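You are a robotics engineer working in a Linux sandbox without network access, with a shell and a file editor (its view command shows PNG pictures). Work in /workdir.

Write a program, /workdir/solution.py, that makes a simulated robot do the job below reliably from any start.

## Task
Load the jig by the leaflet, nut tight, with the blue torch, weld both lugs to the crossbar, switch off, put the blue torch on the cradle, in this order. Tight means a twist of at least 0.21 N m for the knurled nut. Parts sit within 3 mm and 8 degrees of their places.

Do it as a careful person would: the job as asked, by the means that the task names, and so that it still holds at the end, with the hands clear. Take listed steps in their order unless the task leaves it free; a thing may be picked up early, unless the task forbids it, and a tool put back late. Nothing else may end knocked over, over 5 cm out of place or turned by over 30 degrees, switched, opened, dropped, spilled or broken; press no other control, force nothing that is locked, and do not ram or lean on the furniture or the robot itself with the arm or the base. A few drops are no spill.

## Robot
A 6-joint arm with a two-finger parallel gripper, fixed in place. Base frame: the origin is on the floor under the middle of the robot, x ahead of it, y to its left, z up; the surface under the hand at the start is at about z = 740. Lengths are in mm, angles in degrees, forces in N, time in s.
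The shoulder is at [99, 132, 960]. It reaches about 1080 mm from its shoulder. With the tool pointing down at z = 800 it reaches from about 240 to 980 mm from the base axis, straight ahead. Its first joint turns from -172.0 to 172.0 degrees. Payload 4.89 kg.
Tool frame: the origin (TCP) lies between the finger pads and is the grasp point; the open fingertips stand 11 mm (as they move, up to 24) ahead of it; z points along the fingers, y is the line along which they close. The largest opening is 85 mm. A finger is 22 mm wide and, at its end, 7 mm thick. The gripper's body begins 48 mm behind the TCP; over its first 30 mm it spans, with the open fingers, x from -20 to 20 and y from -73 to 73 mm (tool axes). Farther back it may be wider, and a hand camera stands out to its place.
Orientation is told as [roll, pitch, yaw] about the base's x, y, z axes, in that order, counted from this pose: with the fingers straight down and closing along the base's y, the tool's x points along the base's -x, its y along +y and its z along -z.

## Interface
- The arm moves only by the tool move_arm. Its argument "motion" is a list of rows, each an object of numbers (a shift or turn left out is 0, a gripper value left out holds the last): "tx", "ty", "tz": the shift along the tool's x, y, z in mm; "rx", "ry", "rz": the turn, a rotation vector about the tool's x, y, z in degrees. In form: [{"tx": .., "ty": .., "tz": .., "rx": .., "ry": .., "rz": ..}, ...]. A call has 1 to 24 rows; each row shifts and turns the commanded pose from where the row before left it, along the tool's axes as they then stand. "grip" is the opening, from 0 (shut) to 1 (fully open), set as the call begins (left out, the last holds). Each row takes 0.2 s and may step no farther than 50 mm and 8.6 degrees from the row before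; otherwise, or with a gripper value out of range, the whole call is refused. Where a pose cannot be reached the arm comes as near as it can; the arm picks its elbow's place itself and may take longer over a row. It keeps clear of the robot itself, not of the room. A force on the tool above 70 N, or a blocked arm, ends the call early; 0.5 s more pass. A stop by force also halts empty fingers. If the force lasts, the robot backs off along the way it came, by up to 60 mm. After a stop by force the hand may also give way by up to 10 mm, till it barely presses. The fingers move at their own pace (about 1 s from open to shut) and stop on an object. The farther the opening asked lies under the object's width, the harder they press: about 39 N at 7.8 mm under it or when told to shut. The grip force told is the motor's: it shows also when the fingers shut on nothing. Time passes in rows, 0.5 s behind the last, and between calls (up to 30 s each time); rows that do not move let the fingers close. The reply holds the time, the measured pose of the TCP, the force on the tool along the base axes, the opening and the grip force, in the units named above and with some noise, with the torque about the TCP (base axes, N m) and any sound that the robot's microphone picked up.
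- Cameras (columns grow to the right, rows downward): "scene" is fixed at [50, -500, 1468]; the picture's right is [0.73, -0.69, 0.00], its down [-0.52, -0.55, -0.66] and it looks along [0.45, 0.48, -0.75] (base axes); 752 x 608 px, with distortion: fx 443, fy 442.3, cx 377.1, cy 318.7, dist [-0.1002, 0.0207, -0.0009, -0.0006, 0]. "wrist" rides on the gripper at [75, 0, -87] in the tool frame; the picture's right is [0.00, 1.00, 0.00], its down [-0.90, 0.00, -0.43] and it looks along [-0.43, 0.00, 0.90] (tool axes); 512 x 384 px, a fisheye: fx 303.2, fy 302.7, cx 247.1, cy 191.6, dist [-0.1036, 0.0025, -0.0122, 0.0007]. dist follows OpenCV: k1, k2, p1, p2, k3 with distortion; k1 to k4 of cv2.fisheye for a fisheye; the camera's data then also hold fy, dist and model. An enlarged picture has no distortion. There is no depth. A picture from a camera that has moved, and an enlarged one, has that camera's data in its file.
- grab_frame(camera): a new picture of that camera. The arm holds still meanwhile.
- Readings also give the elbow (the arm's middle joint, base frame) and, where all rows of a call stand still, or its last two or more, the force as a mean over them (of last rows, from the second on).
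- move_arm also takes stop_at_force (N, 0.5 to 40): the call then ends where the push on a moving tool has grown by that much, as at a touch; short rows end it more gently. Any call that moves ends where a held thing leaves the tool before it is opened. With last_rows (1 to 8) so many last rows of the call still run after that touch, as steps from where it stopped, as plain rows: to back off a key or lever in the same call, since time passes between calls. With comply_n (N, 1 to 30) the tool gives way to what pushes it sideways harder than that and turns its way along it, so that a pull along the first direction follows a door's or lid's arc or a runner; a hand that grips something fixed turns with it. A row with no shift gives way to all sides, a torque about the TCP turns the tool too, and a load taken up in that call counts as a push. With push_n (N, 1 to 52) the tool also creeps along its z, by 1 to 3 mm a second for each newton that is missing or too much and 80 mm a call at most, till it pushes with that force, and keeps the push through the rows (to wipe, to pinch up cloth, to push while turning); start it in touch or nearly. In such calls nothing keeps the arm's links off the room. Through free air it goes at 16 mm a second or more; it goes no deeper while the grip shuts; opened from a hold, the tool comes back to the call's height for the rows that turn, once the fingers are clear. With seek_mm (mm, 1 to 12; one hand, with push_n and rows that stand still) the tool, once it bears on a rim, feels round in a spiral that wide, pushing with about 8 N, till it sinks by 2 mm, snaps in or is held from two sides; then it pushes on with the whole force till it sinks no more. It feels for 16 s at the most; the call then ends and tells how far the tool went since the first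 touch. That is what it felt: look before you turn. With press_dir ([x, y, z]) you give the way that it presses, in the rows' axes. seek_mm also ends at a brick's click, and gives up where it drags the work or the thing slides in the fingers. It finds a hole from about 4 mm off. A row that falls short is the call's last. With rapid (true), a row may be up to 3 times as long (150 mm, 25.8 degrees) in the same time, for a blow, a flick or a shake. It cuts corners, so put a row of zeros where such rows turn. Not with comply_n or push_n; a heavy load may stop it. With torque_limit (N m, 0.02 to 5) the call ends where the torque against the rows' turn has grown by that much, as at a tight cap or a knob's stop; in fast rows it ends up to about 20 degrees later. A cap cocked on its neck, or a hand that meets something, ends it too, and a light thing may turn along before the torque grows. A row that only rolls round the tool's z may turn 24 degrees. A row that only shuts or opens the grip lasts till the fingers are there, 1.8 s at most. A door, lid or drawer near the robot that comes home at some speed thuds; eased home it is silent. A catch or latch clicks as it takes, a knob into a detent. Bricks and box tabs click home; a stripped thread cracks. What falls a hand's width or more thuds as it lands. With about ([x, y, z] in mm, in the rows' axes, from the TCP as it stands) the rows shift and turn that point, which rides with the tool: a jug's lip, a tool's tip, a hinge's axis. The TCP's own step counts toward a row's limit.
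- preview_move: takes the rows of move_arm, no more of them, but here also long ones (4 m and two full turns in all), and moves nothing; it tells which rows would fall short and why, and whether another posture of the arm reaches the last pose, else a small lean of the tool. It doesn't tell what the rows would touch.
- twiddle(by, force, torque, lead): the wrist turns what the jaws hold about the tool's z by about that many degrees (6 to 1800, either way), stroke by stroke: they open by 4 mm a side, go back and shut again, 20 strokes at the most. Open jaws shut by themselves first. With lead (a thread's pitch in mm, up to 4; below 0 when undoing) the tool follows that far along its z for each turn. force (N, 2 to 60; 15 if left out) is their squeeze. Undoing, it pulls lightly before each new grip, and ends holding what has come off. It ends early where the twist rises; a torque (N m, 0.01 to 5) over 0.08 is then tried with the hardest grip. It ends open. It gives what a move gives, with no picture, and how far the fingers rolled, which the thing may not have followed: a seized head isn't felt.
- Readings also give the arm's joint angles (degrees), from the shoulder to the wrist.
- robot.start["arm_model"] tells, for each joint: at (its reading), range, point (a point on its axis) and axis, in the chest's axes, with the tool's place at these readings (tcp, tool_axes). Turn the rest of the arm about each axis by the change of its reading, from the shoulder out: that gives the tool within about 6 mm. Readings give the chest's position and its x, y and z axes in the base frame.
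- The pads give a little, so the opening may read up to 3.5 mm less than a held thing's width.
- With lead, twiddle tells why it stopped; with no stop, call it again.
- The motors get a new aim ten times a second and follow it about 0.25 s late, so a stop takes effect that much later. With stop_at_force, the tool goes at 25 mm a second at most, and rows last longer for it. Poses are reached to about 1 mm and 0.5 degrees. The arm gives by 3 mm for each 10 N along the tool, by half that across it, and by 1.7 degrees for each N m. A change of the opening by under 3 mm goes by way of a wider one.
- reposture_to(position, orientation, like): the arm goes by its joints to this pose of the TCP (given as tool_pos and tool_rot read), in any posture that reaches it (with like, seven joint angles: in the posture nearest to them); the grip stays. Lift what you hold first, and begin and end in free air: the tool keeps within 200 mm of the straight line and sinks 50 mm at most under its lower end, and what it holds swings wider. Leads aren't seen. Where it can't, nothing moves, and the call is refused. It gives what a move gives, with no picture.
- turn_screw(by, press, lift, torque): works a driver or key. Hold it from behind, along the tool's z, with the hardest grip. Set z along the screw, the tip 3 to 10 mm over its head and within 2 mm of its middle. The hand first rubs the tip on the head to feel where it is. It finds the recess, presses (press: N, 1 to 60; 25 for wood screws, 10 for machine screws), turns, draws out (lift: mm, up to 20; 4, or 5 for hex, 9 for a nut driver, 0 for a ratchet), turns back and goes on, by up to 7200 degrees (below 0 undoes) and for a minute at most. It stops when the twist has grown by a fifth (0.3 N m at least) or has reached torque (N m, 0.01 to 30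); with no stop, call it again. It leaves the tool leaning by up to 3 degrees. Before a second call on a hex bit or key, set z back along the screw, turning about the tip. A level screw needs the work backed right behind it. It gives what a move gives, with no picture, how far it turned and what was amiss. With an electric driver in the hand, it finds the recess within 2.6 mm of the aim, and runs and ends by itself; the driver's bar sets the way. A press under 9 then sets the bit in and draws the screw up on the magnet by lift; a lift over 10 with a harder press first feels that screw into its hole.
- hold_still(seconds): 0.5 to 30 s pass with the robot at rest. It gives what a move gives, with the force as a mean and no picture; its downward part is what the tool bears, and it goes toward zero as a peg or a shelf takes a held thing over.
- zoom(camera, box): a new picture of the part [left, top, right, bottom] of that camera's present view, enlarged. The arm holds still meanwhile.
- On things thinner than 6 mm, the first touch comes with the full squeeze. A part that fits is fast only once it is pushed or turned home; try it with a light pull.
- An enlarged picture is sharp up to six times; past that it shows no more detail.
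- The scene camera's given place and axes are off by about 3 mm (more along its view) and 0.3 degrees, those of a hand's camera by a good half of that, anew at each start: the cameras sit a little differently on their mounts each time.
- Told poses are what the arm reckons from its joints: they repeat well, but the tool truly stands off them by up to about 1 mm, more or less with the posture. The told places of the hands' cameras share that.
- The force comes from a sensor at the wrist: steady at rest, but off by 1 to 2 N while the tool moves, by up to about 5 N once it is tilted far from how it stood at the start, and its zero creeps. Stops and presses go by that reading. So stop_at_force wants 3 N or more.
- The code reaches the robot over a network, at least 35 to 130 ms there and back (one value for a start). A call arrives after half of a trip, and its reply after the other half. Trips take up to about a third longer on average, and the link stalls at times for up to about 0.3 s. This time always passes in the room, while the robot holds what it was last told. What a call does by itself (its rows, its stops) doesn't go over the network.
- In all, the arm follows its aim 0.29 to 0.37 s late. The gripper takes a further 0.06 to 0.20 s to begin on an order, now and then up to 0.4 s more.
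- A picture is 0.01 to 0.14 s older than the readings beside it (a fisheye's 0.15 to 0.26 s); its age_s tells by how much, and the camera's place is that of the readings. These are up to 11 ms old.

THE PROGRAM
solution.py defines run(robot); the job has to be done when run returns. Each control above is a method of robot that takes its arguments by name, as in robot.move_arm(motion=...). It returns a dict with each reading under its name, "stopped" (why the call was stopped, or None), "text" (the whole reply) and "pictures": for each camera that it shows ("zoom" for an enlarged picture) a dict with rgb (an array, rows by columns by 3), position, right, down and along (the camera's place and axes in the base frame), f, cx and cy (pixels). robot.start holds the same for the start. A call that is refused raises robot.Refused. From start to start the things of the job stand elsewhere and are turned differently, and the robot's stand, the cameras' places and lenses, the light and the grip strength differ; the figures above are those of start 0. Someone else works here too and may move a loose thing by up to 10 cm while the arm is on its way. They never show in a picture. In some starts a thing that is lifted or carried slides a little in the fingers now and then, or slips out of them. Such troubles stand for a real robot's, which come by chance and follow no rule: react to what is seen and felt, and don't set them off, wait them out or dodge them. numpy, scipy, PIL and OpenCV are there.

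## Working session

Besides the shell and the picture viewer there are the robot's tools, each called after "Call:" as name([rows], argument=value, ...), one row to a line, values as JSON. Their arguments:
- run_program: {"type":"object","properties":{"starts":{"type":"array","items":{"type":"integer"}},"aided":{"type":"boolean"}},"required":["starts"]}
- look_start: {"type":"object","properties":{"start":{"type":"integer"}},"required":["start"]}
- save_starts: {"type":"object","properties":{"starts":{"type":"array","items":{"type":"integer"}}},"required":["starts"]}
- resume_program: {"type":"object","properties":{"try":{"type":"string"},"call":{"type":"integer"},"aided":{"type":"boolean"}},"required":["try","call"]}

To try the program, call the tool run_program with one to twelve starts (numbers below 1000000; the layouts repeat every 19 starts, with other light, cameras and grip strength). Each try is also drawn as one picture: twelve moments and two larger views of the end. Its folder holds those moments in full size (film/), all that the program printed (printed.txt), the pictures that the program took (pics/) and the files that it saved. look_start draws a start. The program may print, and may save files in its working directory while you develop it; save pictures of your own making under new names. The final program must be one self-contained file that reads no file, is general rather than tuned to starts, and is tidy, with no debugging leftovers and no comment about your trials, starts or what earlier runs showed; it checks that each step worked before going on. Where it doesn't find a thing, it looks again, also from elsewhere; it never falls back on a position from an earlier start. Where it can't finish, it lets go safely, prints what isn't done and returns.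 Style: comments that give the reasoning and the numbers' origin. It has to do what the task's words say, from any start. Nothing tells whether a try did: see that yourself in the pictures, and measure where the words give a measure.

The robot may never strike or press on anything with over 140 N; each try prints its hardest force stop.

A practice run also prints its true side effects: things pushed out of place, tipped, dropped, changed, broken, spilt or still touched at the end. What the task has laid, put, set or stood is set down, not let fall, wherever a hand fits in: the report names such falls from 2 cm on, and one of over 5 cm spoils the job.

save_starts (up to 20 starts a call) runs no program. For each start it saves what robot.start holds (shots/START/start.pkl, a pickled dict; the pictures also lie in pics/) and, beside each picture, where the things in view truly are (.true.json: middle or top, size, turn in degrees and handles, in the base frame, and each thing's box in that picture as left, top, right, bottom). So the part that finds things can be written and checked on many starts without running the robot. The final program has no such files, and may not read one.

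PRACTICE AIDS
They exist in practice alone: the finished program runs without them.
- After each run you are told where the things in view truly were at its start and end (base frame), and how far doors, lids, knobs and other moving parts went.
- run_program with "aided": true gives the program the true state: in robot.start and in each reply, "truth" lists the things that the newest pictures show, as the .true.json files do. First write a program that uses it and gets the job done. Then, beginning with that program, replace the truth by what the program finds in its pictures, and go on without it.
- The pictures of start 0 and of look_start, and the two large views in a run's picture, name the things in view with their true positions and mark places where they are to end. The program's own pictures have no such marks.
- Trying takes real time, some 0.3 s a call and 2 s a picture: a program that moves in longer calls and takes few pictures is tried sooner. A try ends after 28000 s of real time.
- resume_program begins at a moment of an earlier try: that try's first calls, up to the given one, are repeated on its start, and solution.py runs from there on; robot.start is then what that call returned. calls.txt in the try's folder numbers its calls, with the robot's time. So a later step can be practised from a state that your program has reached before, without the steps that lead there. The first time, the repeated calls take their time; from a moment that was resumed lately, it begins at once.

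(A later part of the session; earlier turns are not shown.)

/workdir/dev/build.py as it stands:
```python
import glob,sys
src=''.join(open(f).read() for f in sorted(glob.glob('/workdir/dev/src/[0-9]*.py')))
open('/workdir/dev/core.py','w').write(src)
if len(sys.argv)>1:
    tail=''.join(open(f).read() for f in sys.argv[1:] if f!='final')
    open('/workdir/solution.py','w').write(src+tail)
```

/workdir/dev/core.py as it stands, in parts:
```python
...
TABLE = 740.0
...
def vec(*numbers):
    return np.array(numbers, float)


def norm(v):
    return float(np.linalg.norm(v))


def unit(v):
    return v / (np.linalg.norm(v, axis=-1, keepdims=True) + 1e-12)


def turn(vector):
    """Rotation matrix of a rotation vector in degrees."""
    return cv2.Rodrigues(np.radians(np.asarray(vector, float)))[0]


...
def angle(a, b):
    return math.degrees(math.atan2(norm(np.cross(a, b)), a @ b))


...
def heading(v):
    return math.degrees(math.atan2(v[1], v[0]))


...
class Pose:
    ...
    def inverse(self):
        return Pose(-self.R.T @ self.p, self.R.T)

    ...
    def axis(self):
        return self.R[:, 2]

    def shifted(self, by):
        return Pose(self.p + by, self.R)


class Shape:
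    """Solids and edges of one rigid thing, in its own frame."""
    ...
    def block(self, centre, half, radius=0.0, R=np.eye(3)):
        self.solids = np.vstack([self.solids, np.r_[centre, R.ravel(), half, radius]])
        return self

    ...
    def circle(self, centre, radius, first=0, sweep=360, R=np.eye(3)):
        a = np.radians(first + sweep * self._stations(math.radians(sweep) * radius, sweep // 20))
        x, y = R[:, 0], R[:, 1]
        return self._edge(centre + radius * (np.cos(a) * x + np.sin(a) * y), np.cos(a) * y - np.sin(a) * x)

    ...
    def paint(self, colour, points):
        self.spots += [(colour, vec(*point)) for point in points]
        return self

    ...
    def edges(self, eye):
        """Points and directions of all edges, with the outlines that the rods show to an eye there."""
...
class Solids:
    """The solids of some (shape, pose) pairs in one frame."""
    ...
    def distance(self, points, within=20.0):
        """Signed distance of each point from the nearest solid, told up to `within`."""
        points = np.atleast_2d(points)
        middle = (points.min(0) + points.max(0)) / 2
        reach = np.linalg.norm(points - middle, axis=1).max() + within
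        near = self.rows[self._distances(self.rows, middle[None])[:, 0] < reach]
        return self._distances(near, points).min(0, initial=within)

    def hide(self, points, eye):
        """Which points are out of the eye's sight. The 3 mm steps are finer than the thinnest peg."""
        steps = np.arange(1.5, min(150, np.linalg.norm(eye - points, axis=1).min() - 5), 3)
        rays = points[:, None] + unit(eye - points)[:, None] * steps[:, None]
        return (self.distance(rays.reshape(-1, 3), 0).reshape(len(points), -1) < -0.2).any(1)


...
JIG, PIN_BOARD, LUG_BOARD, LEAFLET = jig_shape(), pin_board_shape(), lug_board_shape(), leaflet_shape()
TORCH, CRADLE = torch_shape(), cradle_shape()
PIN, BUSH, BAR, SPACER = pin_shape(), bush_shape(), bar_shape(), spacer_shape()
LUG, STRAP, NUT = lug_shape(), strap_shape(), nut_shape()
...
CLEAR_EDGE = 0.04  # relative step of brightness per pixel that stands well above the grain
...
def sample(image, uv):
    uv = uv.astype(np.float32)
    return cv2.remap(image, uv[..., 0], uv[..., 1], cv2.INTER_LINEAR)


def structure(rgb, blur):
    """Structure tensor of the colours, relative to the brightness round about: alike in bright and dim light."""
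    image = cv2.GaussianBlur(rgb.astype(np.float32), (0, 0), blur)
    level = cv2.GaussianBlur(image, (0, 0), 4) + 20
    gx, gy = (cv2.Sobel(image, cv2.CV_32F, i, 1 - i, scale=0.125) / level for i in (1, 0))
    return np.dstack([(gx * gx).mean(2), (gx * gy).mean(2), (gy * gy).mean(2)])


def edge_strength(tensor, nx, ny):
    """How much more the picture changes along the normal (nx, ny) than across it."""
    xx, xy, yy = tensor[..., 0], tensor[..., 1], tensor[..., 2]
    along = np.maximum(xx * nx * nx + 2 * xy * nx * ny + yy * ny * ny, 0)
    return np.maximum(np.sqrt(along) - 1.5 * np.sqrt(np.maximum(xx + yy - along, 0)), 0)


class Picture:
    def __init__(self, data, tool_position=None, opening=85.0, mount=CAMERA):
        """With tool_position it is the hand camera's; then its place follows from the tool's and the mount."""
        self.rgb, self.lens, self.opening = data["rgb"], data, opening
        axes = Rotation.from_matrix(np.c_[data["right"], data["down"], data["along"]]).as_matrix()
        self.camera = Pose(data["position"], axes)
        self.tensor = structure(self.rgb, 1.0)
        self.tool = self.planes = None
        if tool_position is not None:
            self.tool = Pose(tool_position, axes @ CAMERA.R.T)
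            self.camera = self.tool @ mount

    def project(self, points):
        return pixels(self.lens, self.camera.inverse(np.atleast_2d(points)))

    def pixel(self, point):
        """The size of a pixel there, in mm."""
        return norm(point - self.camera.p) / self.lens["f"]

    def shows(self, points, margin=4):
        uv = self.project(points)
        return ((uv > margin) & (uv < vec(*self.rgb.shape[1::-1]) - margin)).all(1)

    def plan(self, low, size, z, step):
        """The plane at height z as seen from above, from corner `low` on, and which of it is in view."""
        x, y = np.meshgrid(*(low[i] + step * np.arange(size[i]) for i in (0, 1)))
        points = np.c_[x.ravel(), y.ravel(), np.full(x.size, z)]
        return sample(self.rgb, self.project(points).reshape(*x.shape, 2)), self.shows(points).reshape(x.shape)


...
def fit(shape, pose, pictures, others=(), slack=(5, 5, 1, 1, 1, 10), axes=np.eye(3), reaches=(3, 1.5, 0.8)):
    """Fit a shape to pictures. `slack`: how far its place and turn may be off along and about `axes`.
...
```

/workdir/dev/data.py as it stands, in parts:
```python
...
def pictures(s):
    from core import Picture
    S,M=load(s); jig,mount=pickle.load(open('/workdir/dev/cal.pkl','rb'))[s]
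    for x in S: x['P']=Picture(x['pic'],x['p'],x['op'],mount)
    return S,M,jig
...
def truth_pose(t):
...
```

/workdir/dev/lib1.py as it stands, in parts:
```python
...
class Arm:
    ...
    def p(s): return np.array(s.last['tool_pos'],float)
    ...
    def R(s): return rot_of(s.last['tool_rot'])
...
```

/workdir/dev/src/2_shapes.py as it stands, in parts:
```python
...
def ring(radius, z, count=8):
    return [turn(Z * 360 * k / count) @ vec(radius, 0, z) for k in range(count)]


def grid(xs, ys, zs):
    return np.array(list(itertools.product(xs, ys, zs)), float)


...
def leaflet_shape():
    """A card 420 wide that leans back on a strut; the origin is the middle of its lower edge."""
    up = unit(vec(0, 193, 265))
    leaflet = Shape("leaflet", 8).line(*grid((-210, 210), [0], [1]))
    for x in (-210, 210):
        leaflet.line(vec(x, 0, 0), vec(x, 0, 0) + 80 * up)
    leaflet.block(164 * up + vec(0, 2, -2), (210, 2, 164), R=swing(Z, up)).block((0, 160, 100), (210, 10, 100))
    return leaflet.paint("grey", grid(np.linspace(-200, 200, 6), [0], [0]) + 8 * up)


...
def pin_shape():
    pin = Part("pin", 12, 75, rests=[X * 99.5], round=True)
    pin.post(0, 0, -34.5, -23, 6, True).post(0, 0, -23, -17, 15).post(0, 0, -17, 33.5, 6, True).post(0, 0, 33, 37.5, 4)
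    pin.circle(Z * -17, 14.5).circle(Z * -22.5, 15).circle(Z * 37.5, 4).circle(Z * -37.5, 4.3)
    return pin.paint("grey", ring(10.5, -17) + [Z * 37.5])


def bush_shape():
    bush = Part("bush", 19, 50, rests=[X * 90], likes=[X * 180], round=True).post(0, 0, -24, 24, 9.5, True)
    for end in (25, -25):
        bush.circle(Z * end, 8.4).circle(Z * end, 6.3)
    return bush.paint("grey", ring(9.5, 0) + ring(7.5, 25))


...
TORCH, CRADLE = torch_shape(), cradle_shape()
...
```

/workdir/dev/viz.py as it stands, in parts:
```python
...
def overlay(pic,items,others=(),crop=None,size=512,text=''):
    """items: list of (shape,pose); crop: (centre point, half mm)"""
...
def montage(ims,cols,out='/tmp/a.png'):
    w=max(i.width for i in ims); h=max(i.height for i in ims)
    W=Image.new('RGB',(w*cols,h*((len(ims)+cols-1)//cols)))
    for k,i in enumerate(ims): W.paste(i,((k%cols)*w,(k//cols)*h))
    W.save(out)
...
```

View /tmp/a.png

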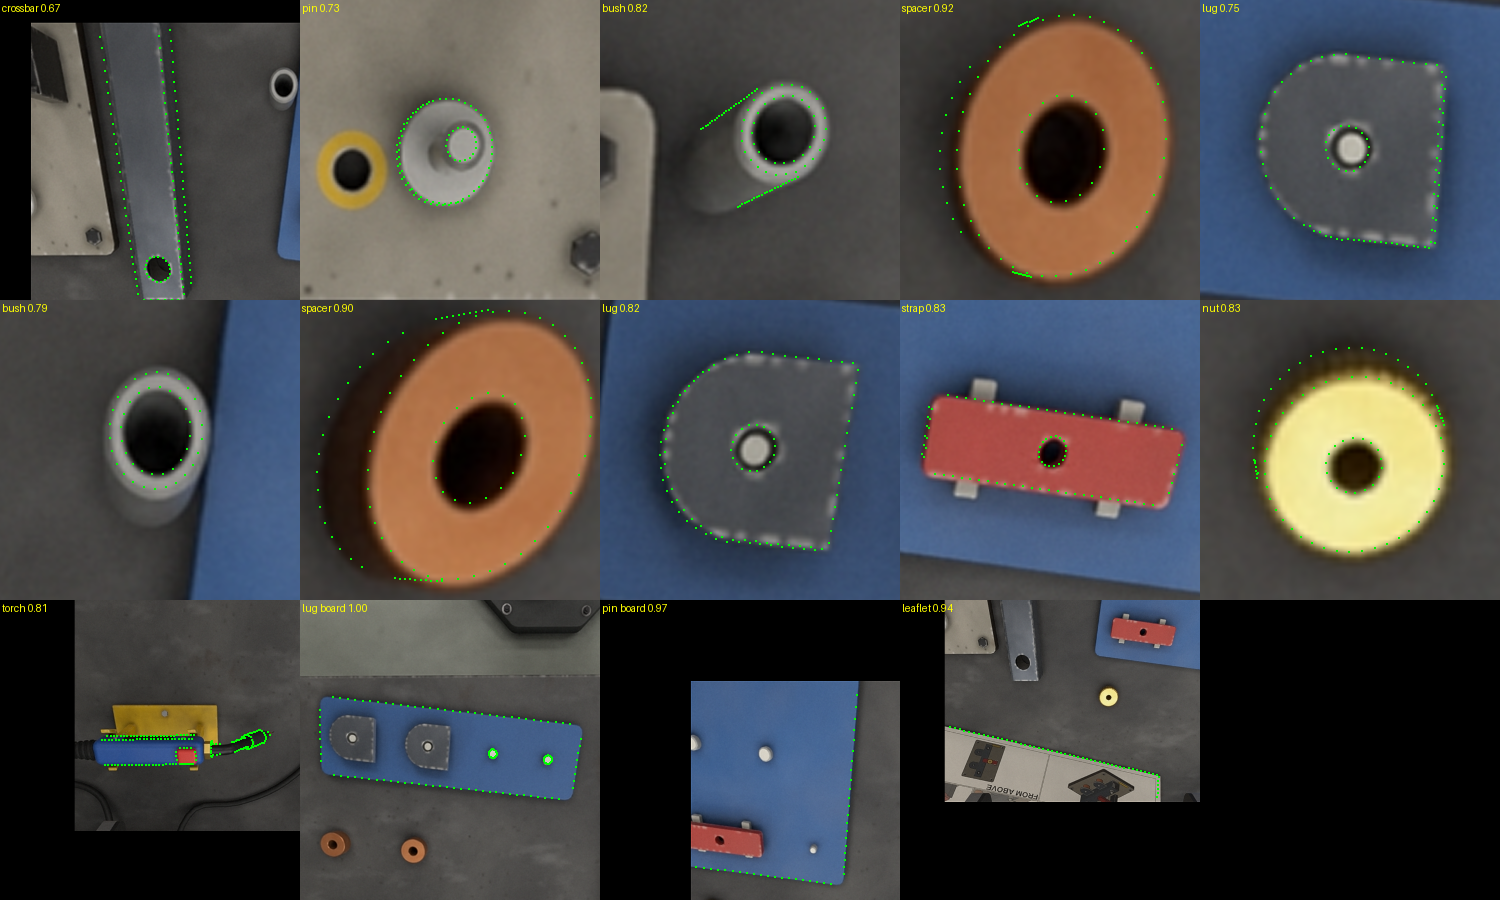

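```bash
cd /workdir/dev/src; cat > 4_search.py <<'E'


# ---------------------------------------------------------------- searching

# Hue from, hue to, least and most saturation of the things' colours, with room for the cameras' casts.
COLOURS = {"blue": (195, 240, 0.35, 1), "red": (340, 372, 0.35, 1), "copper": (12, 40, 0.28, 1),
           "brass": (37, 80, 0.25, 1), "grey": (0, 360, 0, 0.33)}
BINS = 8  # directions of edges told apart in a search
CELL = 2.0


def colour_masks(rgb):
    hue, saturation, _ = cv2.split(cv2.cvtColor(rgb.astype(np.float32) / 255, cv2.COLOR_RGB2HSV))
    return {name: ((hue - a) % 360 <= b - a) & (saturation >= least) & (saturation <= most)
            for name, (a, b, least, most) in COLOURS.items()}


def colour_share(shape, pose, pictures, others):
    """The share of a shape's visible surface that has its colour."""
    points, hits = pose([point for _, point in shape.spots]), []
    for picture in pictures:
        hidden = Solids([(shape, pose), *others]).hide(points, picture.camera.p)
        masks = colour_masks(sample(picture.rgb, picture.project(points)[None]))
        hits += [masks[shape.spots[i][0]][0, i] for i in np.flatnonzero(picture.shows(points) & ~hidden)]
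    return float(np.mean(hits)) if hits else 0.0


class Overview:
    """Pictures laid together as seen from above, to try a shape's outline at every place at once.

    At each height the pictures agree only about the edges that truly lie at that height.
    """

    def __init__(self, pictures, centre, half):
        self.pictures = pictures
        self.low = centre[:2] - half
        self.size = (2 * np.ceil(np.asarray(half) / CELL).astype(int) * np.ones(2, int))
        self.flat = [self._flatten(picture) for picture in pictures]
        self.layers = {}

    def _flatten(self, picture):
        """One picture on the table's plane: a map for each edge direction and colour, and its weight."""
        low = picture.camera.p[:2] - 500 + (picture.camera.axis / -picture.camera.axis[2])[:2] * 150
        rgb, inside = picture.plan(low, (1000, 1000), TABLE, 1.0)
        tensor, maps = structure(rgb, 1.0), []
        for a in np.arange(BINS) * math.pi / BINS:
            strength = edge_strength(tensor, np.float32(-math.sin(a)), np.float32(math.cos(a)))
            maps.append(cv2.dilate(strength / (strength + CLEAR_EDGE), np.ones((2, 2))))
        maps += [mask.astype(np.float32) for mask in colour_masks(rgb).values()]
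        x, y = np.meshgrid(*(low[i] + np.arange(1000.0) - picture.camera.p[i] for i in (0, 1)))
        steep = 1 / (1 + (x * x + y * y) / (picture.camera.p[2] - TABLE) ** 2)
        weight = (cv2.erode(inside.astype(np.uint8), np.ones((5, 5))) * steep ** 3).astype(np.float32)
        return low + 0.5, [cv2.resize(m, (500, 500), interpolation=cv2.INTER_AREA)
                           for m in [m * weight for m in maps] + [weight]]

    def layer(self, z):
        z = 4 * round(z / 4)
        if z not in self.layers:
            total = np.zeros((BINS + len(COLOURS) + 1, *self.size[::-1]), np.float32)
            for picture, (low, maps) in zip(self.pictures, self.flat):
                eye = picture.camera.p
                scale = (eye[2] - TABLE) / max(eye[2] - z, 1)
                warp = np.c_[scale * np.eye(2), (eye[:2] + (self.low - eye[:2]) * scale - low) / CELL]
                for layer, m in zip(total, maps):
                    layer += cv2.warpAffine(m, warp, tuple(map(int, self.size)),
                                            flags=cv2.INTER_LINEAR | cv2.WARP_INVERSE_MAP)
            self.layers[z] = (total[:-1] / (total[-1] + 0.01) * 255).astype(np.uint8)
        return self.layers[z]

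    def _sum(self, points, channels):
        w, h = self.size
        total = np.zeros((h, w), np.uint16)
        for (x, y, z), channel in zip(points, channels):
            i, j = round(x / CELL), round(y / CELL)
            if abs(i) < w and abs(j) < h:
                part = self.layer(z)[channel, max(j, 0):h + min(j, 0), max(i, 0):w + min(i, 0)]
                total[max(-j, 0):h - max(j, 0), max(-i, 0):w - max(i, 0)] += part
        return total / np.float32(255 * max(1, len(points)))

    def guesses(self, shape, stances, count):
        """The likeliest poses of a shape. stances: (turn from upright, height of the origin, yaws)."""
        best, which, tried = np.zeros(self.size[::-1]), np.zeros(self.size[::-1], int), []
        for rest, z, yaws in stances:
            eye, solids = 1e4 * rest.T @ Z, Solids([(shape, Pose())])
            points, tangents = shape.edges(eye)
            keep = ~solids.hide(points, eye) & (np.abs(tangents @ rest[2]) < 0.9)
            keep &= ~solids.hide(points - 0.5 * unit(points), eye) | (points @ rest[2] > -3)
            keep = np.flatnonzero(keep)[::keep.sum() // 120 + 1]
            spots = np.array([point for _, point in shape.spots])
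            shown = np.flatnonzero(~solids.hide(spots, eye))
            colours = [BINS + list(COLOURS).index(shape.spots[i][0]) for i in shown]
            for yaw in yaws:
                pose = Pose(Z * z, turn(Z * yaw) @ rest)
                t = tangents[keep] @ pose.R.T
                bins = np.round(np.arctan2(t[:, 1], t[:, 0]) * BINS / math.pi).astype(int) % BINS
                score = self._sum(pose(points[keep]), bins) * (0.3 + self._sum(pose(spots[shown]), colours))
                which[score > best] = len(tried)
                best = np.maximum(best, score)
                tried.append(pose)
        found = []
        for _ in range(count):
            j, i = np.unravel_index(best.argmax(), best.shape)
            if best[j, i] > 0.1:
                found.append(tried[which[j, i]].shifted(np.r_[self.low + CELL * vec(i, j), 0]))
            cv2.circle(best, (int(i), int(j)), 6, 0, -1)
        return found


def all_round(shape, sweep=360):
    """Yaws so close together that no point of the outline is over 3 mm from its place."""
    return np.linspace(0, sweep, max(12, round(math.radians(sweep) * shape.radius / 6)), endpoint=False)


def stances_of(part, floors):
    for rest in part.rests:
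        upright = rest[2, 2] > 0.99
        yaws = [0] if upright and part.round else all_round(part, 180 if part in (BAR, STRAP, BUSH) else 360)
        for floor in floors:
            yield rest, floor - (part.points @ rest[2]).min(), yaws


def best_views(pictures, shape, pose, count=4):
    """The pictures that show most of a shape, the nearest first."""
    points = pose(shape.points[::4])
    worth = [picture.shows(points).mean() / picture.pixel(pose.p) for picture in pictures]
    return [pictures[i] for i in np.argsort(worth)[::-1][:count] if worth[i] > 0]


def confirm(shape, guess, pictures, others):
    """Fit a guess; its score joins edges and colour."""
    views = best_views(pictures, shape, guess)
    lean = 1 if angle(guess.axis, Z) < 5 else 10
    pose, score = fit(shape, guess, views, others, (5, 5, 2, lean, lean, 10), reaches=(4, 2, 1))
    if score == 0:
        return 0.0, pose
    return score * min(1.0, 0.3 + colour_share(shape, pose, views, others)), pose


def find_jig(picture):
    """A rough pose of the jig: two yellow rings 170 apart, and the yellow label that tells its ends apart."""
    low, step = vec(-400, -1100), 1.5
    rgb = picture.plan(low, (1067, 1467), TABLE + 16, step)[0].astype(np.float32)
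    yellow = (np.minimum(rgb[..., 0], rgb[..., 1]) - rgb[..., 2]) / (rgb.max(2) + 15) > 0.27
    _, _, stats, centres = cv2.connectedComponentsWithStats(
        cv2.morphologyEx(yellow.astype(np.uint8), cv2.MORPH_CLOSE, np.ones((5, 5))))
    area = stats[:, cv2.CC_STAT_AREA] * step ** 2
    blobs = centres[(area > 120) & (area < 900)] * step + low
    found = []
    for a, b in itertools.permutations(blobs, 2):
        if abs(norm(b - a) - 170) < 8:
            pose = Pose(np.r_[(a + b) / 2, TABLE + 16], turn(Z * heading(b - a)))
            label = np.linalg.norm(blobs - pose((-112, 40, 0))[:2], axis=1).min()
            found.append((label + abs(norm(b - a) - 170), pose))
    error, pose = min(found, key=lambda f: f[0], default=(math.inf, None))
    return pose if error < 12 else None
E
cd ..; python3 build.py; cat > /tmp/t6.py <<'E'
import sys; sys.path.insert(0,'/workdir/dev')
from viz import *; from data import *
import core,time
for s in map(int,sys.argv[1:]):
    S,M,jig=pictures(s); pics=[x['P'] for x in S[4:14]]
    T=[(getattr(core,NAMES[t['name']]),truth_pose(t),t) for t in M['things'].values() if t['name'] in NAMES]
    t0=time.time()
    c=jig([[-230,-650,0],[380,650,0],[-230,650,0],[380,-650,0]]); ov=Overview(pics,c.mean(0),(c.max(0)-c.min(0))[:2]/2)
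    print('start',s,round(time.time()-t0,1),end=' ')
    others=[(JIG,jig)]; I=np.eye(3); jy=heading(jig.R[:,0])
    for sh,st,n in [(PIN_BOARD,[(I,752,all_round(PIN_BOARD))],2),(LUG_BOARD,[(I,752,all_round(LUG_BOARD))],2),(TORCH,[(I,835,all_round(TORCH))],2),(LEAFLET,[(I,740,jy-90+np.arange(-45,45,1.5))],3)]+[(p,list(stances_of(p,(740,756))),8 if p.round else 4) for p in (BAR,STRAP,LUG,NUT,SPACER,PIN,BUSH)]:
        t0=time.time(); g=ov.guesses(sh,st,n); t1=time.time()
        r=[confirm(sh,q,pics,others) for q in g]; tr=[b for a,b,c in T if a is sh]
        out=[]
        for sc,q in r:
            d=min(norm(q.p-b.p) for b in tr); 
            if d<8: out.append('+%.2f'%sc+('/%d'%angle(q.axis,Z) if angle(q.axis,Z)>8 else ''))
            elif sc>.45:
                near=min(T,key=lambda x:norm(x[1].p-q.p)); out.append('%.2f(%s%s)'%(sc,near[0].name[:3] if norm(near[1].p-q.p)<25 else jig.inverse(q.p)[:2].astype(int),'/%d'%angle(q.axis,Z) if angle(q.axis,Z)>8 else ''))
        miss=sum(min(norm(q.p-b.p) for sc,q in r)>8 for b in tr) if r else 9
        print('|',sh.name,'MISS'*miss,*out,end=' ')
        if not isinstance(sh,Part): others.append((sh,max(r,key=lambda x:x[0])[1]))
    print()
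E
time python3 /tmp/t6.py 19 24
```

```text
start 19 4.6 | pin board  +0.94 +0.84 | lug board  +0.94 0.68([ -40 -300]) | torch  +0.78 0.57(tor) | leaflet  +0.94 0.79([291 108]) 0.83(lea) | crossbar  +0.68 | strap  +0.86 0.51(str) | lug  +0.72 +0.76 | nut  0.91([-108   44]/81) 0.87([-108   33]/81) +0.76/50 0.59([ 184 -281]/92) 0.52([ 183 -318]/93) 0.54([ 183 -298]/91) | spacer  +0.93 +0.89 | pin  +0.88 +0.72 | bush MISS +0.88 0.47([-64 245]) 0.59([283  44]/87) 
start 24 4.8 | pin board  +0.97 +0.34 | lug board  +0.98 0.65([ -88 -249]) | torch  +0.72 +0.56 | leaflet  +0.92 0.84(lea) 0.82(lea) | crossbar  +0.67 0.46([-140  -54]/96) | strap  +0.84 0.54(str) 0.54(str) | lug  +0.75 +0.80 | nut  +0.82 0.85([-109   46]/85) 0.93([-110   35]/82) 0.49(nut/9) 0.57([ 240 -258]/107) 0.60([-115   24]/101) | spacer  +0.93 +0.92 +0.50/38 | pin MISS +0.74 | bush  +0.79 +0.84 0.49([277  58]/86) 0.48(pin/80) 0.50([-37 135]) 
real	0m37.818s
user	0m41.387s
sys	0m2.550s
```

```bash
cd /workdir/dev; cat > /tmp/t7.py <<'E'
import sys; sys.path.insert(0,'/workdir/dev')
from viz import *; from data import *
import core,time
ims=[]
for s in (19,22,24,28,33,34):
    S,M,jig=pictures(s); pics=[x['P'] for x in S[4:14]]
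    for t in M['things'].values():
        if t.get('tilt',0)>80:
            sh=getattr(core,NAMES[t['name']]); c=vec(*t['centre'])
            ov=Overview([p for p in pics if p.shows(c)[0]],c,vec(60,60))
            g=ov.guesses(sh,list(stances_of(sh,(740,))),3)
            r=[confirm(sh,q,pics,[]) for q in g]
            print(s,sh.name,[(round(sc,2),(q0.p-c).round(),(q.p-c).round(),round(angle(q.axis,Z))) for (sc,q),q0 in zip(r,g)])
            for p in (best_views(pics,sh,Pose(c),3)*3)[:3]: ims.append(overlay(p,[(sh,r[0][1])] if r else [],(),(c,55),260,str(s)))
montage(ims,6)
E
python3 /tmp/t7.py
```

```text
19 bush [(0.7, array([ 2.,  0., -2.]), array([-0., -1., -0.]), 88), (0.48, array([-10.,  -2.,  -2.]), array([-8., -1.,  0.]), 72), (0.3, array([-22.,  -4.,  15.]), array([-20.,  -2.,  14.]), 1)]
22 bush [(0.76, array([ 0.,  0., -2.]), array([-0., -1., -1.]), 93), (0.25, array([  0., -24.,  -2.]), array([  2., -26.,  -2.]), 100), (0.27, array([-10., -16.,  -2.]), array([ -8., -21.,  -0.]), 91)]
24 pin [(0.27, array([-10., -22.,  26.]), array([-10., -20.,  26.]), 0), (0.17, array([-18., -32.,  26.]), array([-17., -29.,  26.]), 1), (0.27, array([-10.,  -2.,  26.]), array([-10.,  -1.,  26.]), 2)]
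28 bush [(0.6, array([ 2.,  0., -2.]), array([ 1., -0., -0.]), 86), (0.33, array([-10.,  -4.,  -2.]), array([-11.,  -6.,   0.]), 76), (0.36, array([ 6., 12., -2.]), array([ 8., 13., -0.]), 77)]
33 pin [(0.19, array([-26.,  18.,  26.]), array([-27.,  17.,  25.]), 0), (0.23, array([-14.,  20.,  26.]), array([-16.,  23.,  26.]), 0), (0.18, array([-16.,  32.,  26.]), array([-14.,  32.,  26.]), 0)]
34 bush [(0.71, array([ 2.,  0., -1.]), array([ 1.,  0., -1.]), 88), (0.26, array([-8.,  8., -1.]), array([-6.,  5., -0.]), 80), (0.42, array([-20., -50.,  16.]), array([-19., -53.,  15.]), 0)]
```

View /tmp/a.png

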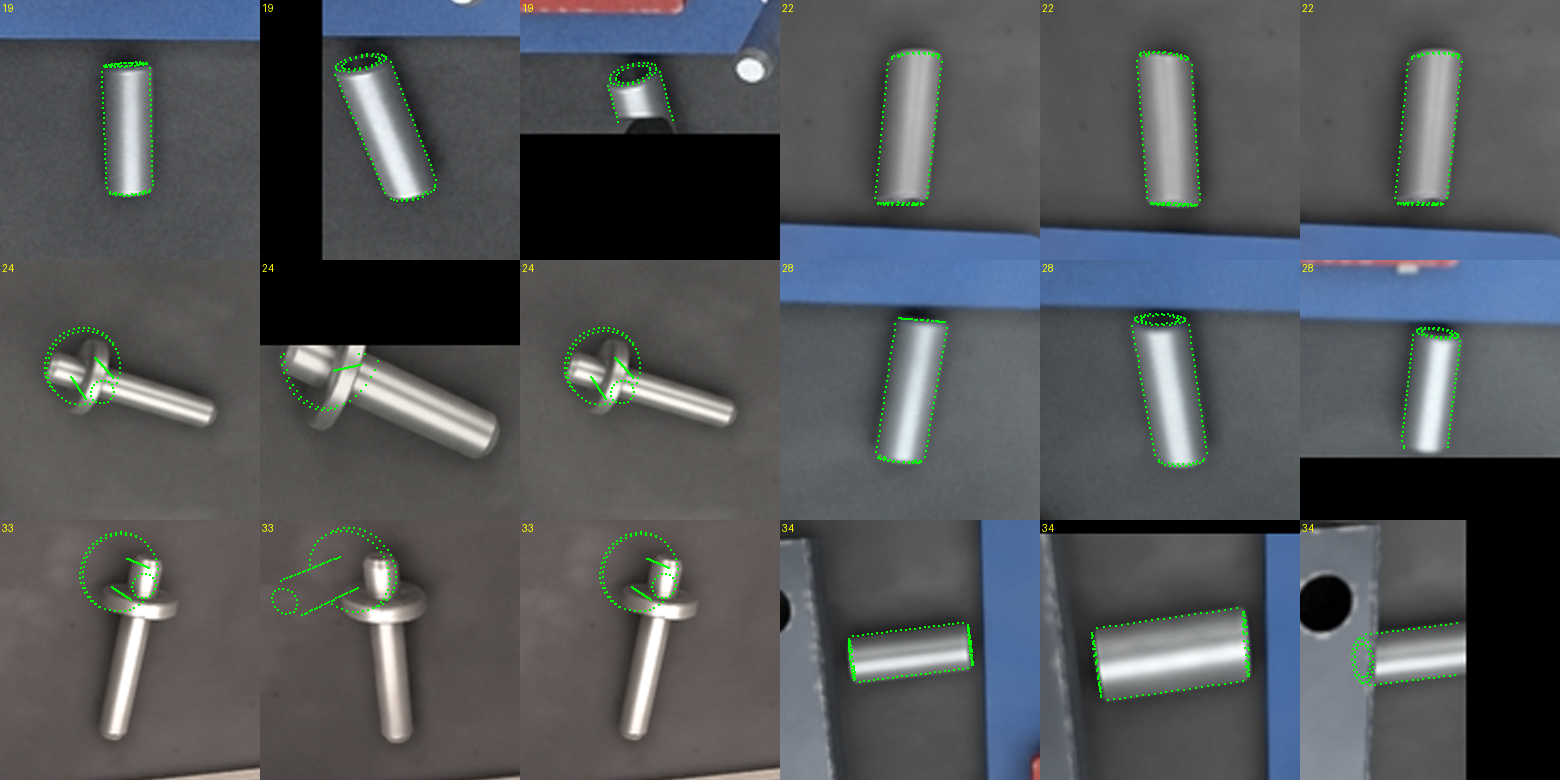

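```bash
cd /workdir/dev/src; python3 - <<'E'
p='2_shapes.py'; s=open(p).read()
s=s.replace('''    return pin.paint("grey", ring(10.5, -17) + [Z * 37.5])''','''    return pin.paint("grey", ring(10.5, -17) + [Z * 37.5]).paint("shiny", grid([0], [5.5], (-29, 0, 10, 20)))''')
s=s.replace('''    return bush.paint("grey", ring(9.5, 0) + ring(7.5, 25))''','''    return bush.paint("grey", ring(7.5, 25)).paint("shiny", grid([0], [9], (-15, 0, 15)))''')
s=s.replace('''    return leaflet.paint("grey", grid''','''    return leaflet.paint("shiny", grid''')
open(p,'w').write(s)
p='3_vision.py'; s=open(p).read()
s=s.replace('''        self.tool = self.planes = None
''','''        self.dim = np.percentile(self.rgb.max(2), 30) / 255  # about the brightness of the dark table
        self.tool = None
''')
open(p,'w').write(s)
p='4_search.py'; s=open(p).read()
s=s.replace('''"grey": (0, 360, 0, 0.33)}''','''"grey": (0, 360, 0, 0.33), "shiny": (0, 360, 0, 0.33)}''')
s=s.replace('''def colour_masks(rgb):
    hue, saturation, _ = cv2.split(cv2.cvtColor(rgb.astype(np.float32) / 255, cv2.COLOR_RGB2HSV))
    return {name: ((hue - a) % 360 <= b - a) & (saturation >= least) & (saturation <= most)
            for name, (a, b, least, most) in COLOURS.items()}
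''','''def colour_masks(rgb, dim):
    hue, saturation, value = cv2.split(cv2.cvtColor(rgb.astype(np.float32) / 255, cv2.COLOR_RGB2HSV))
    masks = {name: ((hue - a) % 360 <= b - a) & (saturation >= least) & (saturation <= most)
             for name, (a, b, least, most) in COLOURS.items()}
    masks["shiny"] &= value > 1.35 * dim
    return masks
''')
s=s.replace("picture.project(points)[None]))","picture.project(points)[None]), picture.dim)").replace("colour_masks(rgb).values()","colour_masks(rgb, picture.dim).values()")
s=s[:s.index("    def guesses(")]+'''    def guesses(self, shape, rest, heights, yaws, count, others=()):
        """The likeliest poses of a shape that is turned from upright by `rest`, clear of the other things."""
        eye, solids = 1e4 * rest[2], Solids([(shape, Pose())])
        points, tangents = shape.edges(eye)
        keep = np.flatnonzero(~solids.hide(points, eye) & (np.abs(tangents @ rest[2]) < 0.9))
        keep = keep[::len(keep) // 120 + 1]
        spots = np.array([point for _, point in shape.spots])
        shown = np.flatnonzero(~solids.hide(spots, eye))
        colours = [BINS + list(COLOURS).index(shape.spots[i][0]) for i in shown]
        tried = [Pose(Z * z, turn(Z * yaw) @ rest) for z in heights for yaw in yaws]
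        best, which = np.zeros(self.size[::-1], np.float32), np.zeros(self.size[::-1], int)
        for k, pose in enumerate(tried):
            t = tangents[keep] @ pose.R.T
            bins = np.round(np.arctan2(t[:, 1], t[:, 0]) * BINS / math.pi).astype(int) % BINS
            score = self._sum(pose(points[keep]), bins) * (0.2 + self._sum(pose(spots[shown]), colours))
            which[score > best] = k
            best = np.maximum(best, score)
        found, room = [], Solids(others)
        while len(found) < count and best.max() > 0.08:
            j, i = np.unravel_index(best.argmax(), best.shape)
            pose = tried[which[j, i]].shifted(np.r_[self.low + CELL * vec(i, j), 0])
            cv2.circle(best, (int(i), int(j)), 5, 0, -1)
            if room.distance(pose(shape.points)).min() > -6:
                found.append(pose)
        return found


def all_round(shape, sweep=360):
    """Yaws so close together that no point of the outline is over 3 mm from its place."""
    return np.linspace(0, sweep, max(12, round(math.radians(sweep) * shape.radius / 6)), endpoint=False)


def best_views(pictures, shape, pose, count=4):
    """The pictures that show most of a shape, the nearest first."""
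    points = pose(shape.points[::4])
    worth = [picture.shows(points).mean() / picture.pixel(pose.p) for picture in pictures]
    return [pictures[i] for i in np.argsort(worth)[::-1][:count] if worth[i] > 0]


def confirm(shape, guess, pictures, others):
    """Fit a guess; the score joins its edges and its colour."""
    views = best_views(pictures, shape, guess)
    lean = 1 if angle(guess.axis, Z) < 5 else 10
    pose, score = fit(shape, guess, views, others, (5, 5, 2, lean, lean, 10), reaches=(4, 2, 1))
    return score and score * min(1.0, 0.2 + colour_share(shape, pose, views, others)), pose


def stands_free(part, pose, others):
    """Whether a part could be there: it neither cuts into anything nor hangs in the air."""
    points = pose(part.points)
    gap = min(Solids(others).distance(points).min(), points[:, 2].min() - TABLE)
    return -4 < gap < 5


def candidates(part, overview, others, count):
    """Scored poses of a part in every way that it may rest, on the table or on a board or the jig."""
    for rest in part.rests:
        upright = rest[2, 2] > 0.99
        yaws = [0] if upright and part.round else all_round(part, 180 if part in (BAR, STRAP, BUSH) else 360)
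        heights = TABLE + vec(0, 16) - (part.points @ rest[2]).min()
        for guess in overview.guesses(part, rest, heights, yaws, count, others):
            score, pose = confirm(part, guess, overview.pictures, others)
            if stands_free(part, pose, others):
                yield score * (1 if upright else 0.9), part, pose


'''+s[s.index("def find_jig"):]
open(p,'w').write(s)
E
cd ..; python3 build.py; cat > /tmp/t6.py <<'E'
import sys; sys.path.insert(0,'/workdir/dev')
from viz import *; from data import *
import core,time
cv2.setNumThreads(1)
for s in map(int,sys.argv[1:]):
    S,M,jig=pictures(s); pics=[x['P'] for x in S[4:14]]
    T=[(getattr(core,NAMES[t['name']]),truth_pose(t),t) for t in M['things'].values() if t['name'] in NAMES]
    t0=time.time()
    c=jig([[-230,-650,0],[380,650,0],[-230,650,0],[380,-650,0]]); ov=Overview(pics,c.mean(0),(c.max(0)-c.min(0))[:2]/2)
    out=['start %d'%s]
    others=[(JIG,jig)]; I=np.eye(3); jy=heading(jig.R[:,0])
    for sh,z,yaws in [(PIN_BOARD,752,all_round(PIN_BOARD)),(LUG_BOARD,752,all_round(LUG_BOARD)),(TORCH,835,all_round(TORCH)),(LEAFLET,740,jy-90+np.arange(-45,45,1.5))]:
        sc,q=max((confirm(sh,g,pics,others) for g in ov.guesses(sh,I,[z],yaws,2)),key=lambda x:x[0]); others.append((sh,q))
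        b=[b for a,b,c in T if a is sh][0]
        if norm(b.p-q.p)>8 or angle(b.R[:,0],q.R[:,0])>3: out.append('BAD %s %.2f %s %.0f'%(sh.name,sc,b.inverse(q.p).round(),angle(b.R[:,0],q.R[:,0])))
        if sh is TORCH: others.append((CRADLE,q))
    others.append((Shape().block((-112,40,2),(8,27,6)),jig))
    C=sorted((c for p in (BAR,STRAP,LUG,NUT,SPACER,PIN,BUSH) for c in candidates(p,ov,others,5 if p.round else 3)),key=lambda c:-c[0])
    got=[]; low=[]
    for sc,sh,q in C:
        if sc<.35 or (got and Solids(got).distance(q(np.vstack([sh.points,[0,0,0]]))).min()<-3): continue
        got.append((sh,q)); d=min(norm(q.p-b.p) for a,b,c in T if a is sh); tl=angle(q.axis,Z)
        if d<8: low.append('%s %.2f%s'%(sh.name[:3],sc,'/%d'%tl if tl>8 else ''))
        else: out.append('FP %s %.2f%s/%d'%(sh.name[:3],sc,jig.inverse(q.p).astype(int),tl))
    for a,b,t in T:
        if isinstance(a,Part) and not any(sh is a and norm(q.p-b.p)<8 for sh,q in got): out.append('MISS %s %s'%(a.name,jig.inverse(b.p).astype(int)))
    print(*out,'|',*low[-4:],'|',round(time.time()-t0),flush=True)
E
export OMP_NUM_THREADS=1 OPENBLAS_NUM_THREADS=1; (python3 /tmp/t6.py 19 20 21 22 23 24 25 26 27 28 > /tmp/o1 & python3 /tmp/t6.py 29 30 31 32 33 34 35 36 37 > /tmp/o2; wait); cat /tmp/o1 /tmp/o2
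```

```text
start 19 FP nut 0.81[-107   44   14]/81 FP nut 0.50[ 183 -282   -2]/92 FP bus 0.47[-64 245   8]/0 FP nut 0.46[ 183 -318   -3]/92 FP bus 0.43[283  44   5]/87 FP nut 0.40[ 190 -391   -3]/66 | pin 0.72 nut 0.69/50 cro 0.68 bus 0.63/88 | 19
start 20 FP bus 0.48[255 -31  -8]/92 FP bus 0.38[266  53   5]/92 FP nut 0.36[ 189 -392   -3]/67 | lug 0.70 cro 0.67 pin 0.61 nut 0.35/44 | 19
start 21 FP nut 0.84[-107   43   15]/81 FP bus 0.48[328 -71   4]/89 MISS pin [-121  417   33] | nut 0.77/18 bus 0.77 cro 0.73 pin 0.67 | 32
start 22 BAD leaflet 0.93 [ 9.  3. -2.] 0 FP pin 0.44[-47 250  21]/0 FP nut 0.43[ 187 -268   -3]/63 FP nut 0.42[ 180 -320   -1]/90 FP bus 0.38[-98   4   7]/97 FP nut 0.37[ 180 -384   -1]/89 | pin 0.75 bus 0.69/92 bus 0.65 nut 0.43/58 | 32
start 23 FP nut 0.47[ 181 -318   -2]/103 FP nut 0.43[ 187 -392   -2]/66 FP bus 0.43[-74 245   8]/0 FP pin 0.40[139 447  19]/0 FP pin 0.37[348 -35  -5]/102 FP bus 0.36[167 224   8]/0 MISS pin [160 221  20] | cro 0.72 bus 0.67 bus 0.66 nut 0.47 | 32
start 24 FP nut 0.77[-107   32   14]/82 FP nut 0.63[-108   55   15]/82 FP bus 0.56[277  57   3]/89 FP nut 0.54[ 218 -261   -1]/93 FP bus 0.52[251 -23  -9]/92 FP bus 0.36[-15 539  -8]/82 | lug 0.75 pin 0.74 cro 0.67 pin 0.50/99 | 20
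start 25 BAD leaflet 0.93 [13.  3. -1.] 1 FP bus 0.55[-95 266  10]/0 FP nut 0.45[ 182 -319   -3]/98 FP nut 0.44[ 189 -268   -2]/63 FP bus 0.44[ -17 -254    8]/82 FP nut 0.43[ 188 -392   -1]/67 FP pin 0.38[344  34  -5]/103 FP lug 0.35[-190  629  -12]/0 MISS bush [ 11 312  20] | cro 0.76 nut 0.71 bus 0.69 pin 0.67 | 31
start 26 FP nut 0.62[-107   31   14]/83 FP nut 0.61[ 181 -378   14]/90 FP nut 0.61[ 181 -278   -1]/90 FP nut 0.60[ 181 -352   -1]/90 FP nut 0.59[ 181 -309   -1]/90 FP bus 0.58[ 351 -113   -8]/90 FP cro 0.43[-139  -20    2]/0 FP pin 0.36[360  35  -4]/92 MISS nut [150 331   3] | lug 0.75 cro 0.74 bus 0.73 pin 0.65 | 32
start 27 FP nut 0.83[-107   44   14]/81 FP nut 0.49[127 432 -10]/0 FP bus 0.49[284 238  -7]/87 FP nut 0.42[ 182 -294    0]/91 FP nut 0.39[ 182 -320    0]/91 FP lug 0.36[325 166   4]/0 MISS bush [-96 323  21] MISS bush [-47 373  21] | lug 0.81 nut 0.78 lug 0.76 pin 0.68 | 21
start 28 BAD leaflet 0.87 [ 9.  3. -2.] 1 FP bus 0.64[-108  264    9]/0 FP nut 0.57[-113   38   13]/97 FP nut 0.46[ 203 -380   14]/89 FP lug 0.45[-190  626  -12]/0 FP nut 0.40[ 184 -393   -1]/66 FP pin 0.38[186 235  22]/0 | pin 0.64 bus 0.54/86 bus 0.51 nut 0.42 | 32
start 29 FP nut 0.62[ 183 -376   15]/90 FP bus 0.59[256 -51  -6]/82 FP nut 0.59[ 183 -351    0]/90 FP nut 0.59[ 183 -276    0]/90 FP nut 0.58[ 183 -303   15]/90 FP bus 0.50[-67 249   9]/0 FP cro 0.47[-141   18   20]/100 FP bus 0.46[249  51   5]/89 FP nut 0.36[135 453   3]/60 MISS bush [191 226   9] | cro 0.71 lug 0.70 lug 0.67 nut 0.37/25 | 33
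start 30 FP cro 0.44[-147   34    3]/98 FP nut 0.43[ 189 -267   -3]/63 FP nut 0.41[ 182 -293   -1]/90 FP nut 0.41[ 189 -391   -3]/67 FP nut 0.40[ 182 -319   -2]/91 FP bus 0.38[-98   4   8]/97 FP lug 0.37[-189  628  -11]/0 MISS bush [ 11 427  21] | pin 0.83 str 0.82 lug 0.80 cro 0.79 | 33
start 31 FP bus 0.53[264  -4  -5]/90 FP bus 0.45[289  80   6]/88 FP nut 0.45[ 189 -268   -3]/63 FP cro 0.43[-139   29    1]/0 FP nut 0.40[ 182 -319   -2]/90 FP nut 0.39[ 189 -392   -2]/67 FP lug 0.39[-188  627  -12]/0 FP nut 0.38[ 182 -295   -2]/91 | bus 0.69 nut 0.69 cro 0.67 bus 0.64 | 19
start 32 FP nut 0.80[-107   44   14]/82 FP bus 0.59[245   1  -7]/90 FP bus 0.50[267  83   4]/91 FP nut 0.48[ 180 -277    0]/103 FP nut 0.46[ 180 -320    0]/104 FP bus 0.35[-114   38    8]/96 | pin 0.65 bus 0.64 bus 0.62 nut 0.36/50 | 32
start 33 FP spa 0.59[ 207 -264   -2]/86 FP bus 0.56[270 -19  -7]/86 FP bus 0.52[-80 257   8]/0 FP bus 0.49[266  64   3]/91 FP nut 0.48[ 181 -276   -2]/97 FP cro 0.47[-144   36   19]/99 FP nut 0.45[ 181 -319   -3]/98 FP nut 0.41[ 188 -392   -2]/67 FP lug 0.40[-142  279    2]/0 FP bus 0.38[150  74  -7]/87 | pin 0.76 nut 0.75/18 bus 0.73 pin 0.48/98 | 33
start 34 FP nut 0.65[-107   55   14]/82 FP nut 0.44[ 181 -319   -1]/103 FP nut 0.43[ 181 -343   -1]/104 FP bus 0.40[  33 -480    7]/106 | lug 0.76 pin 0.75 cro 0.68 bus 0.64/88 | 20
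start 35 FP bus 0.54[291  -6  -7]/95 FP bus 0.49[285  78   5]/88 FP nut 0.45[ 189 -267   -3]/63 FP nut 0.42[ 182 -295   -1]/89 FP nut 0.41[ 182 -339   -1]/89 FP nut 0.38[ 189 -391   -1]/67 FP pin 0.36[271  86  -5]/102 MISS bush [-55 330  20] | lug 0.77 pin 0.76 bus 0.73 nut 0.58 | 31
start 36 FP nut 0.77[-107   32   14]/81 FP bus 0.53[293 -40  -7]/90 FP bus 0.51[286  43   5]/93 FP bus 0.46[-75 258   8]/0 | cro 0.76 nut 0.72 bus 0.70 pin 0.68 | 32
start 37 FP bus 0.57[302 281  -8]/89 FP bus 0.54[323  -3   3]/90 FP bus 0.51[323 -87  -8]/89 FP nut 0.40[ 188 -392   -3]/67 | bus 0.73 cro 0.73 lug 0.71 nut 0.59/10 | 32
```

```bash
cd /workdir/dev; cat > /tmp/t7.py <<'E'
import sys; sys.path.insert(0,'/workdir/dev')
from viz import *; from data import *
import core,time
ims=[]
for s,name,at in ((20,NUT,None),(22,NUT,None),(23,NUT,None),(26,NUT,None),(28,NUT,None),(29,NUT,None),(32,NUT,None),(21,PIN,(-121,417)),(23,PIN,(160,221)),(25,BUSH,(11,312)),(27,BUSH,(-96,323)),(29,BUSH,(191,226)),(30,BUSH,(11,427)),(35,BUSH,(-55,330)),(28,BUSH,(190,160))):
    S,M,jig=pictures(s); pics=[x['P'] for x in S[4:14]]
    t=min([t for t in M['things'].values() if NAMES.get(t['name'])==name.name.upper()],key=lambda t:norm(jig.inverse(t['centre'])[:2]-(at or (0,0))))
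    sh=name; c=vec(*t['centre']); v=best_views(pics,sh,Pose(c))
    q,sc=fit(sh,Pose(c),v,(),(5,5,2,1,1,10),reaches=(4,2,1))
    ov=Overview([p for p in pics if p.shows(c)[0]],c,vec(40,40)); g=ov.guesses(sh,np.eye(3),TABLE+vec(0,16)+sh.height/2,[0],2)
    print(s,sh.name,t['tilt'],round(sc,2),round(colour_share(sh,q,v,()),2),[(x.p-c).round() for x in g])
    for p in (v*2)[:2]: ims.append(overlay(p,[(sh,q)],(),(c,35),200,str(s)))
montage(ims,8)
E
python3 /tmp/t7.py
```

```text
20 nut 0 0.81 0.96 [array([0., 0., 0.]), array([-10.,   2.,  16.])]
22 nut 0 0.82 0.84 [array([2., 0., 0.]), array([-8.,  2., 16.])]
23 nut 0 0.71 0.56 [array([ 0., -2.,  0.]), array([-8.,  6., 16.])]
26 nut 0 0.79 0.56 [array([0., 2., 4.]), array([ 10.,   4., -12.])]
28 nut 0 0.61 0.43 [array([-2.,  2., 16.]), array([ 6., -6.,  0.])]
29 nut 0 0.74 0.58 [array([0., 0., 0.]), array([-4., 10., 16.])]
32 nut 0 0.79 0.96 [array([2., 0., 0.]), array([-8., -2., 16.])]
21 pin 0 0.81 1.0 [array([2., 0., 4.]), array([ -8.,  -2., -12.])]
23 pin 0 0.82 0.7 [array([0., 0., 0.]), array([-8.,  8., 16.])]
25 bush 0 0.78 0.82 [array([  0.,   0., -12.]), array([-14.,  -2., -12.])]
27 bush 0 0.9 0.84 [array([  0.,   2., -12.]), array([ 30.,  12., -12.])]
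29 bush 0 0.99 1.0 [array([ 0.,  2., 16.]), array([30., 36., 16.])]
30 bush 0 0.79 1.0 [array([  2.,   0., -12.]), array([30., 28.,  4.])]
35 bush 0 0.83 0.89 [array([  0.,   0., -12.]), array([-20.,  30.,   4.])]
28 bush 0 0.52 0.84 [array([0., 0., 0.]), array([-2., 10., 16.])]
```

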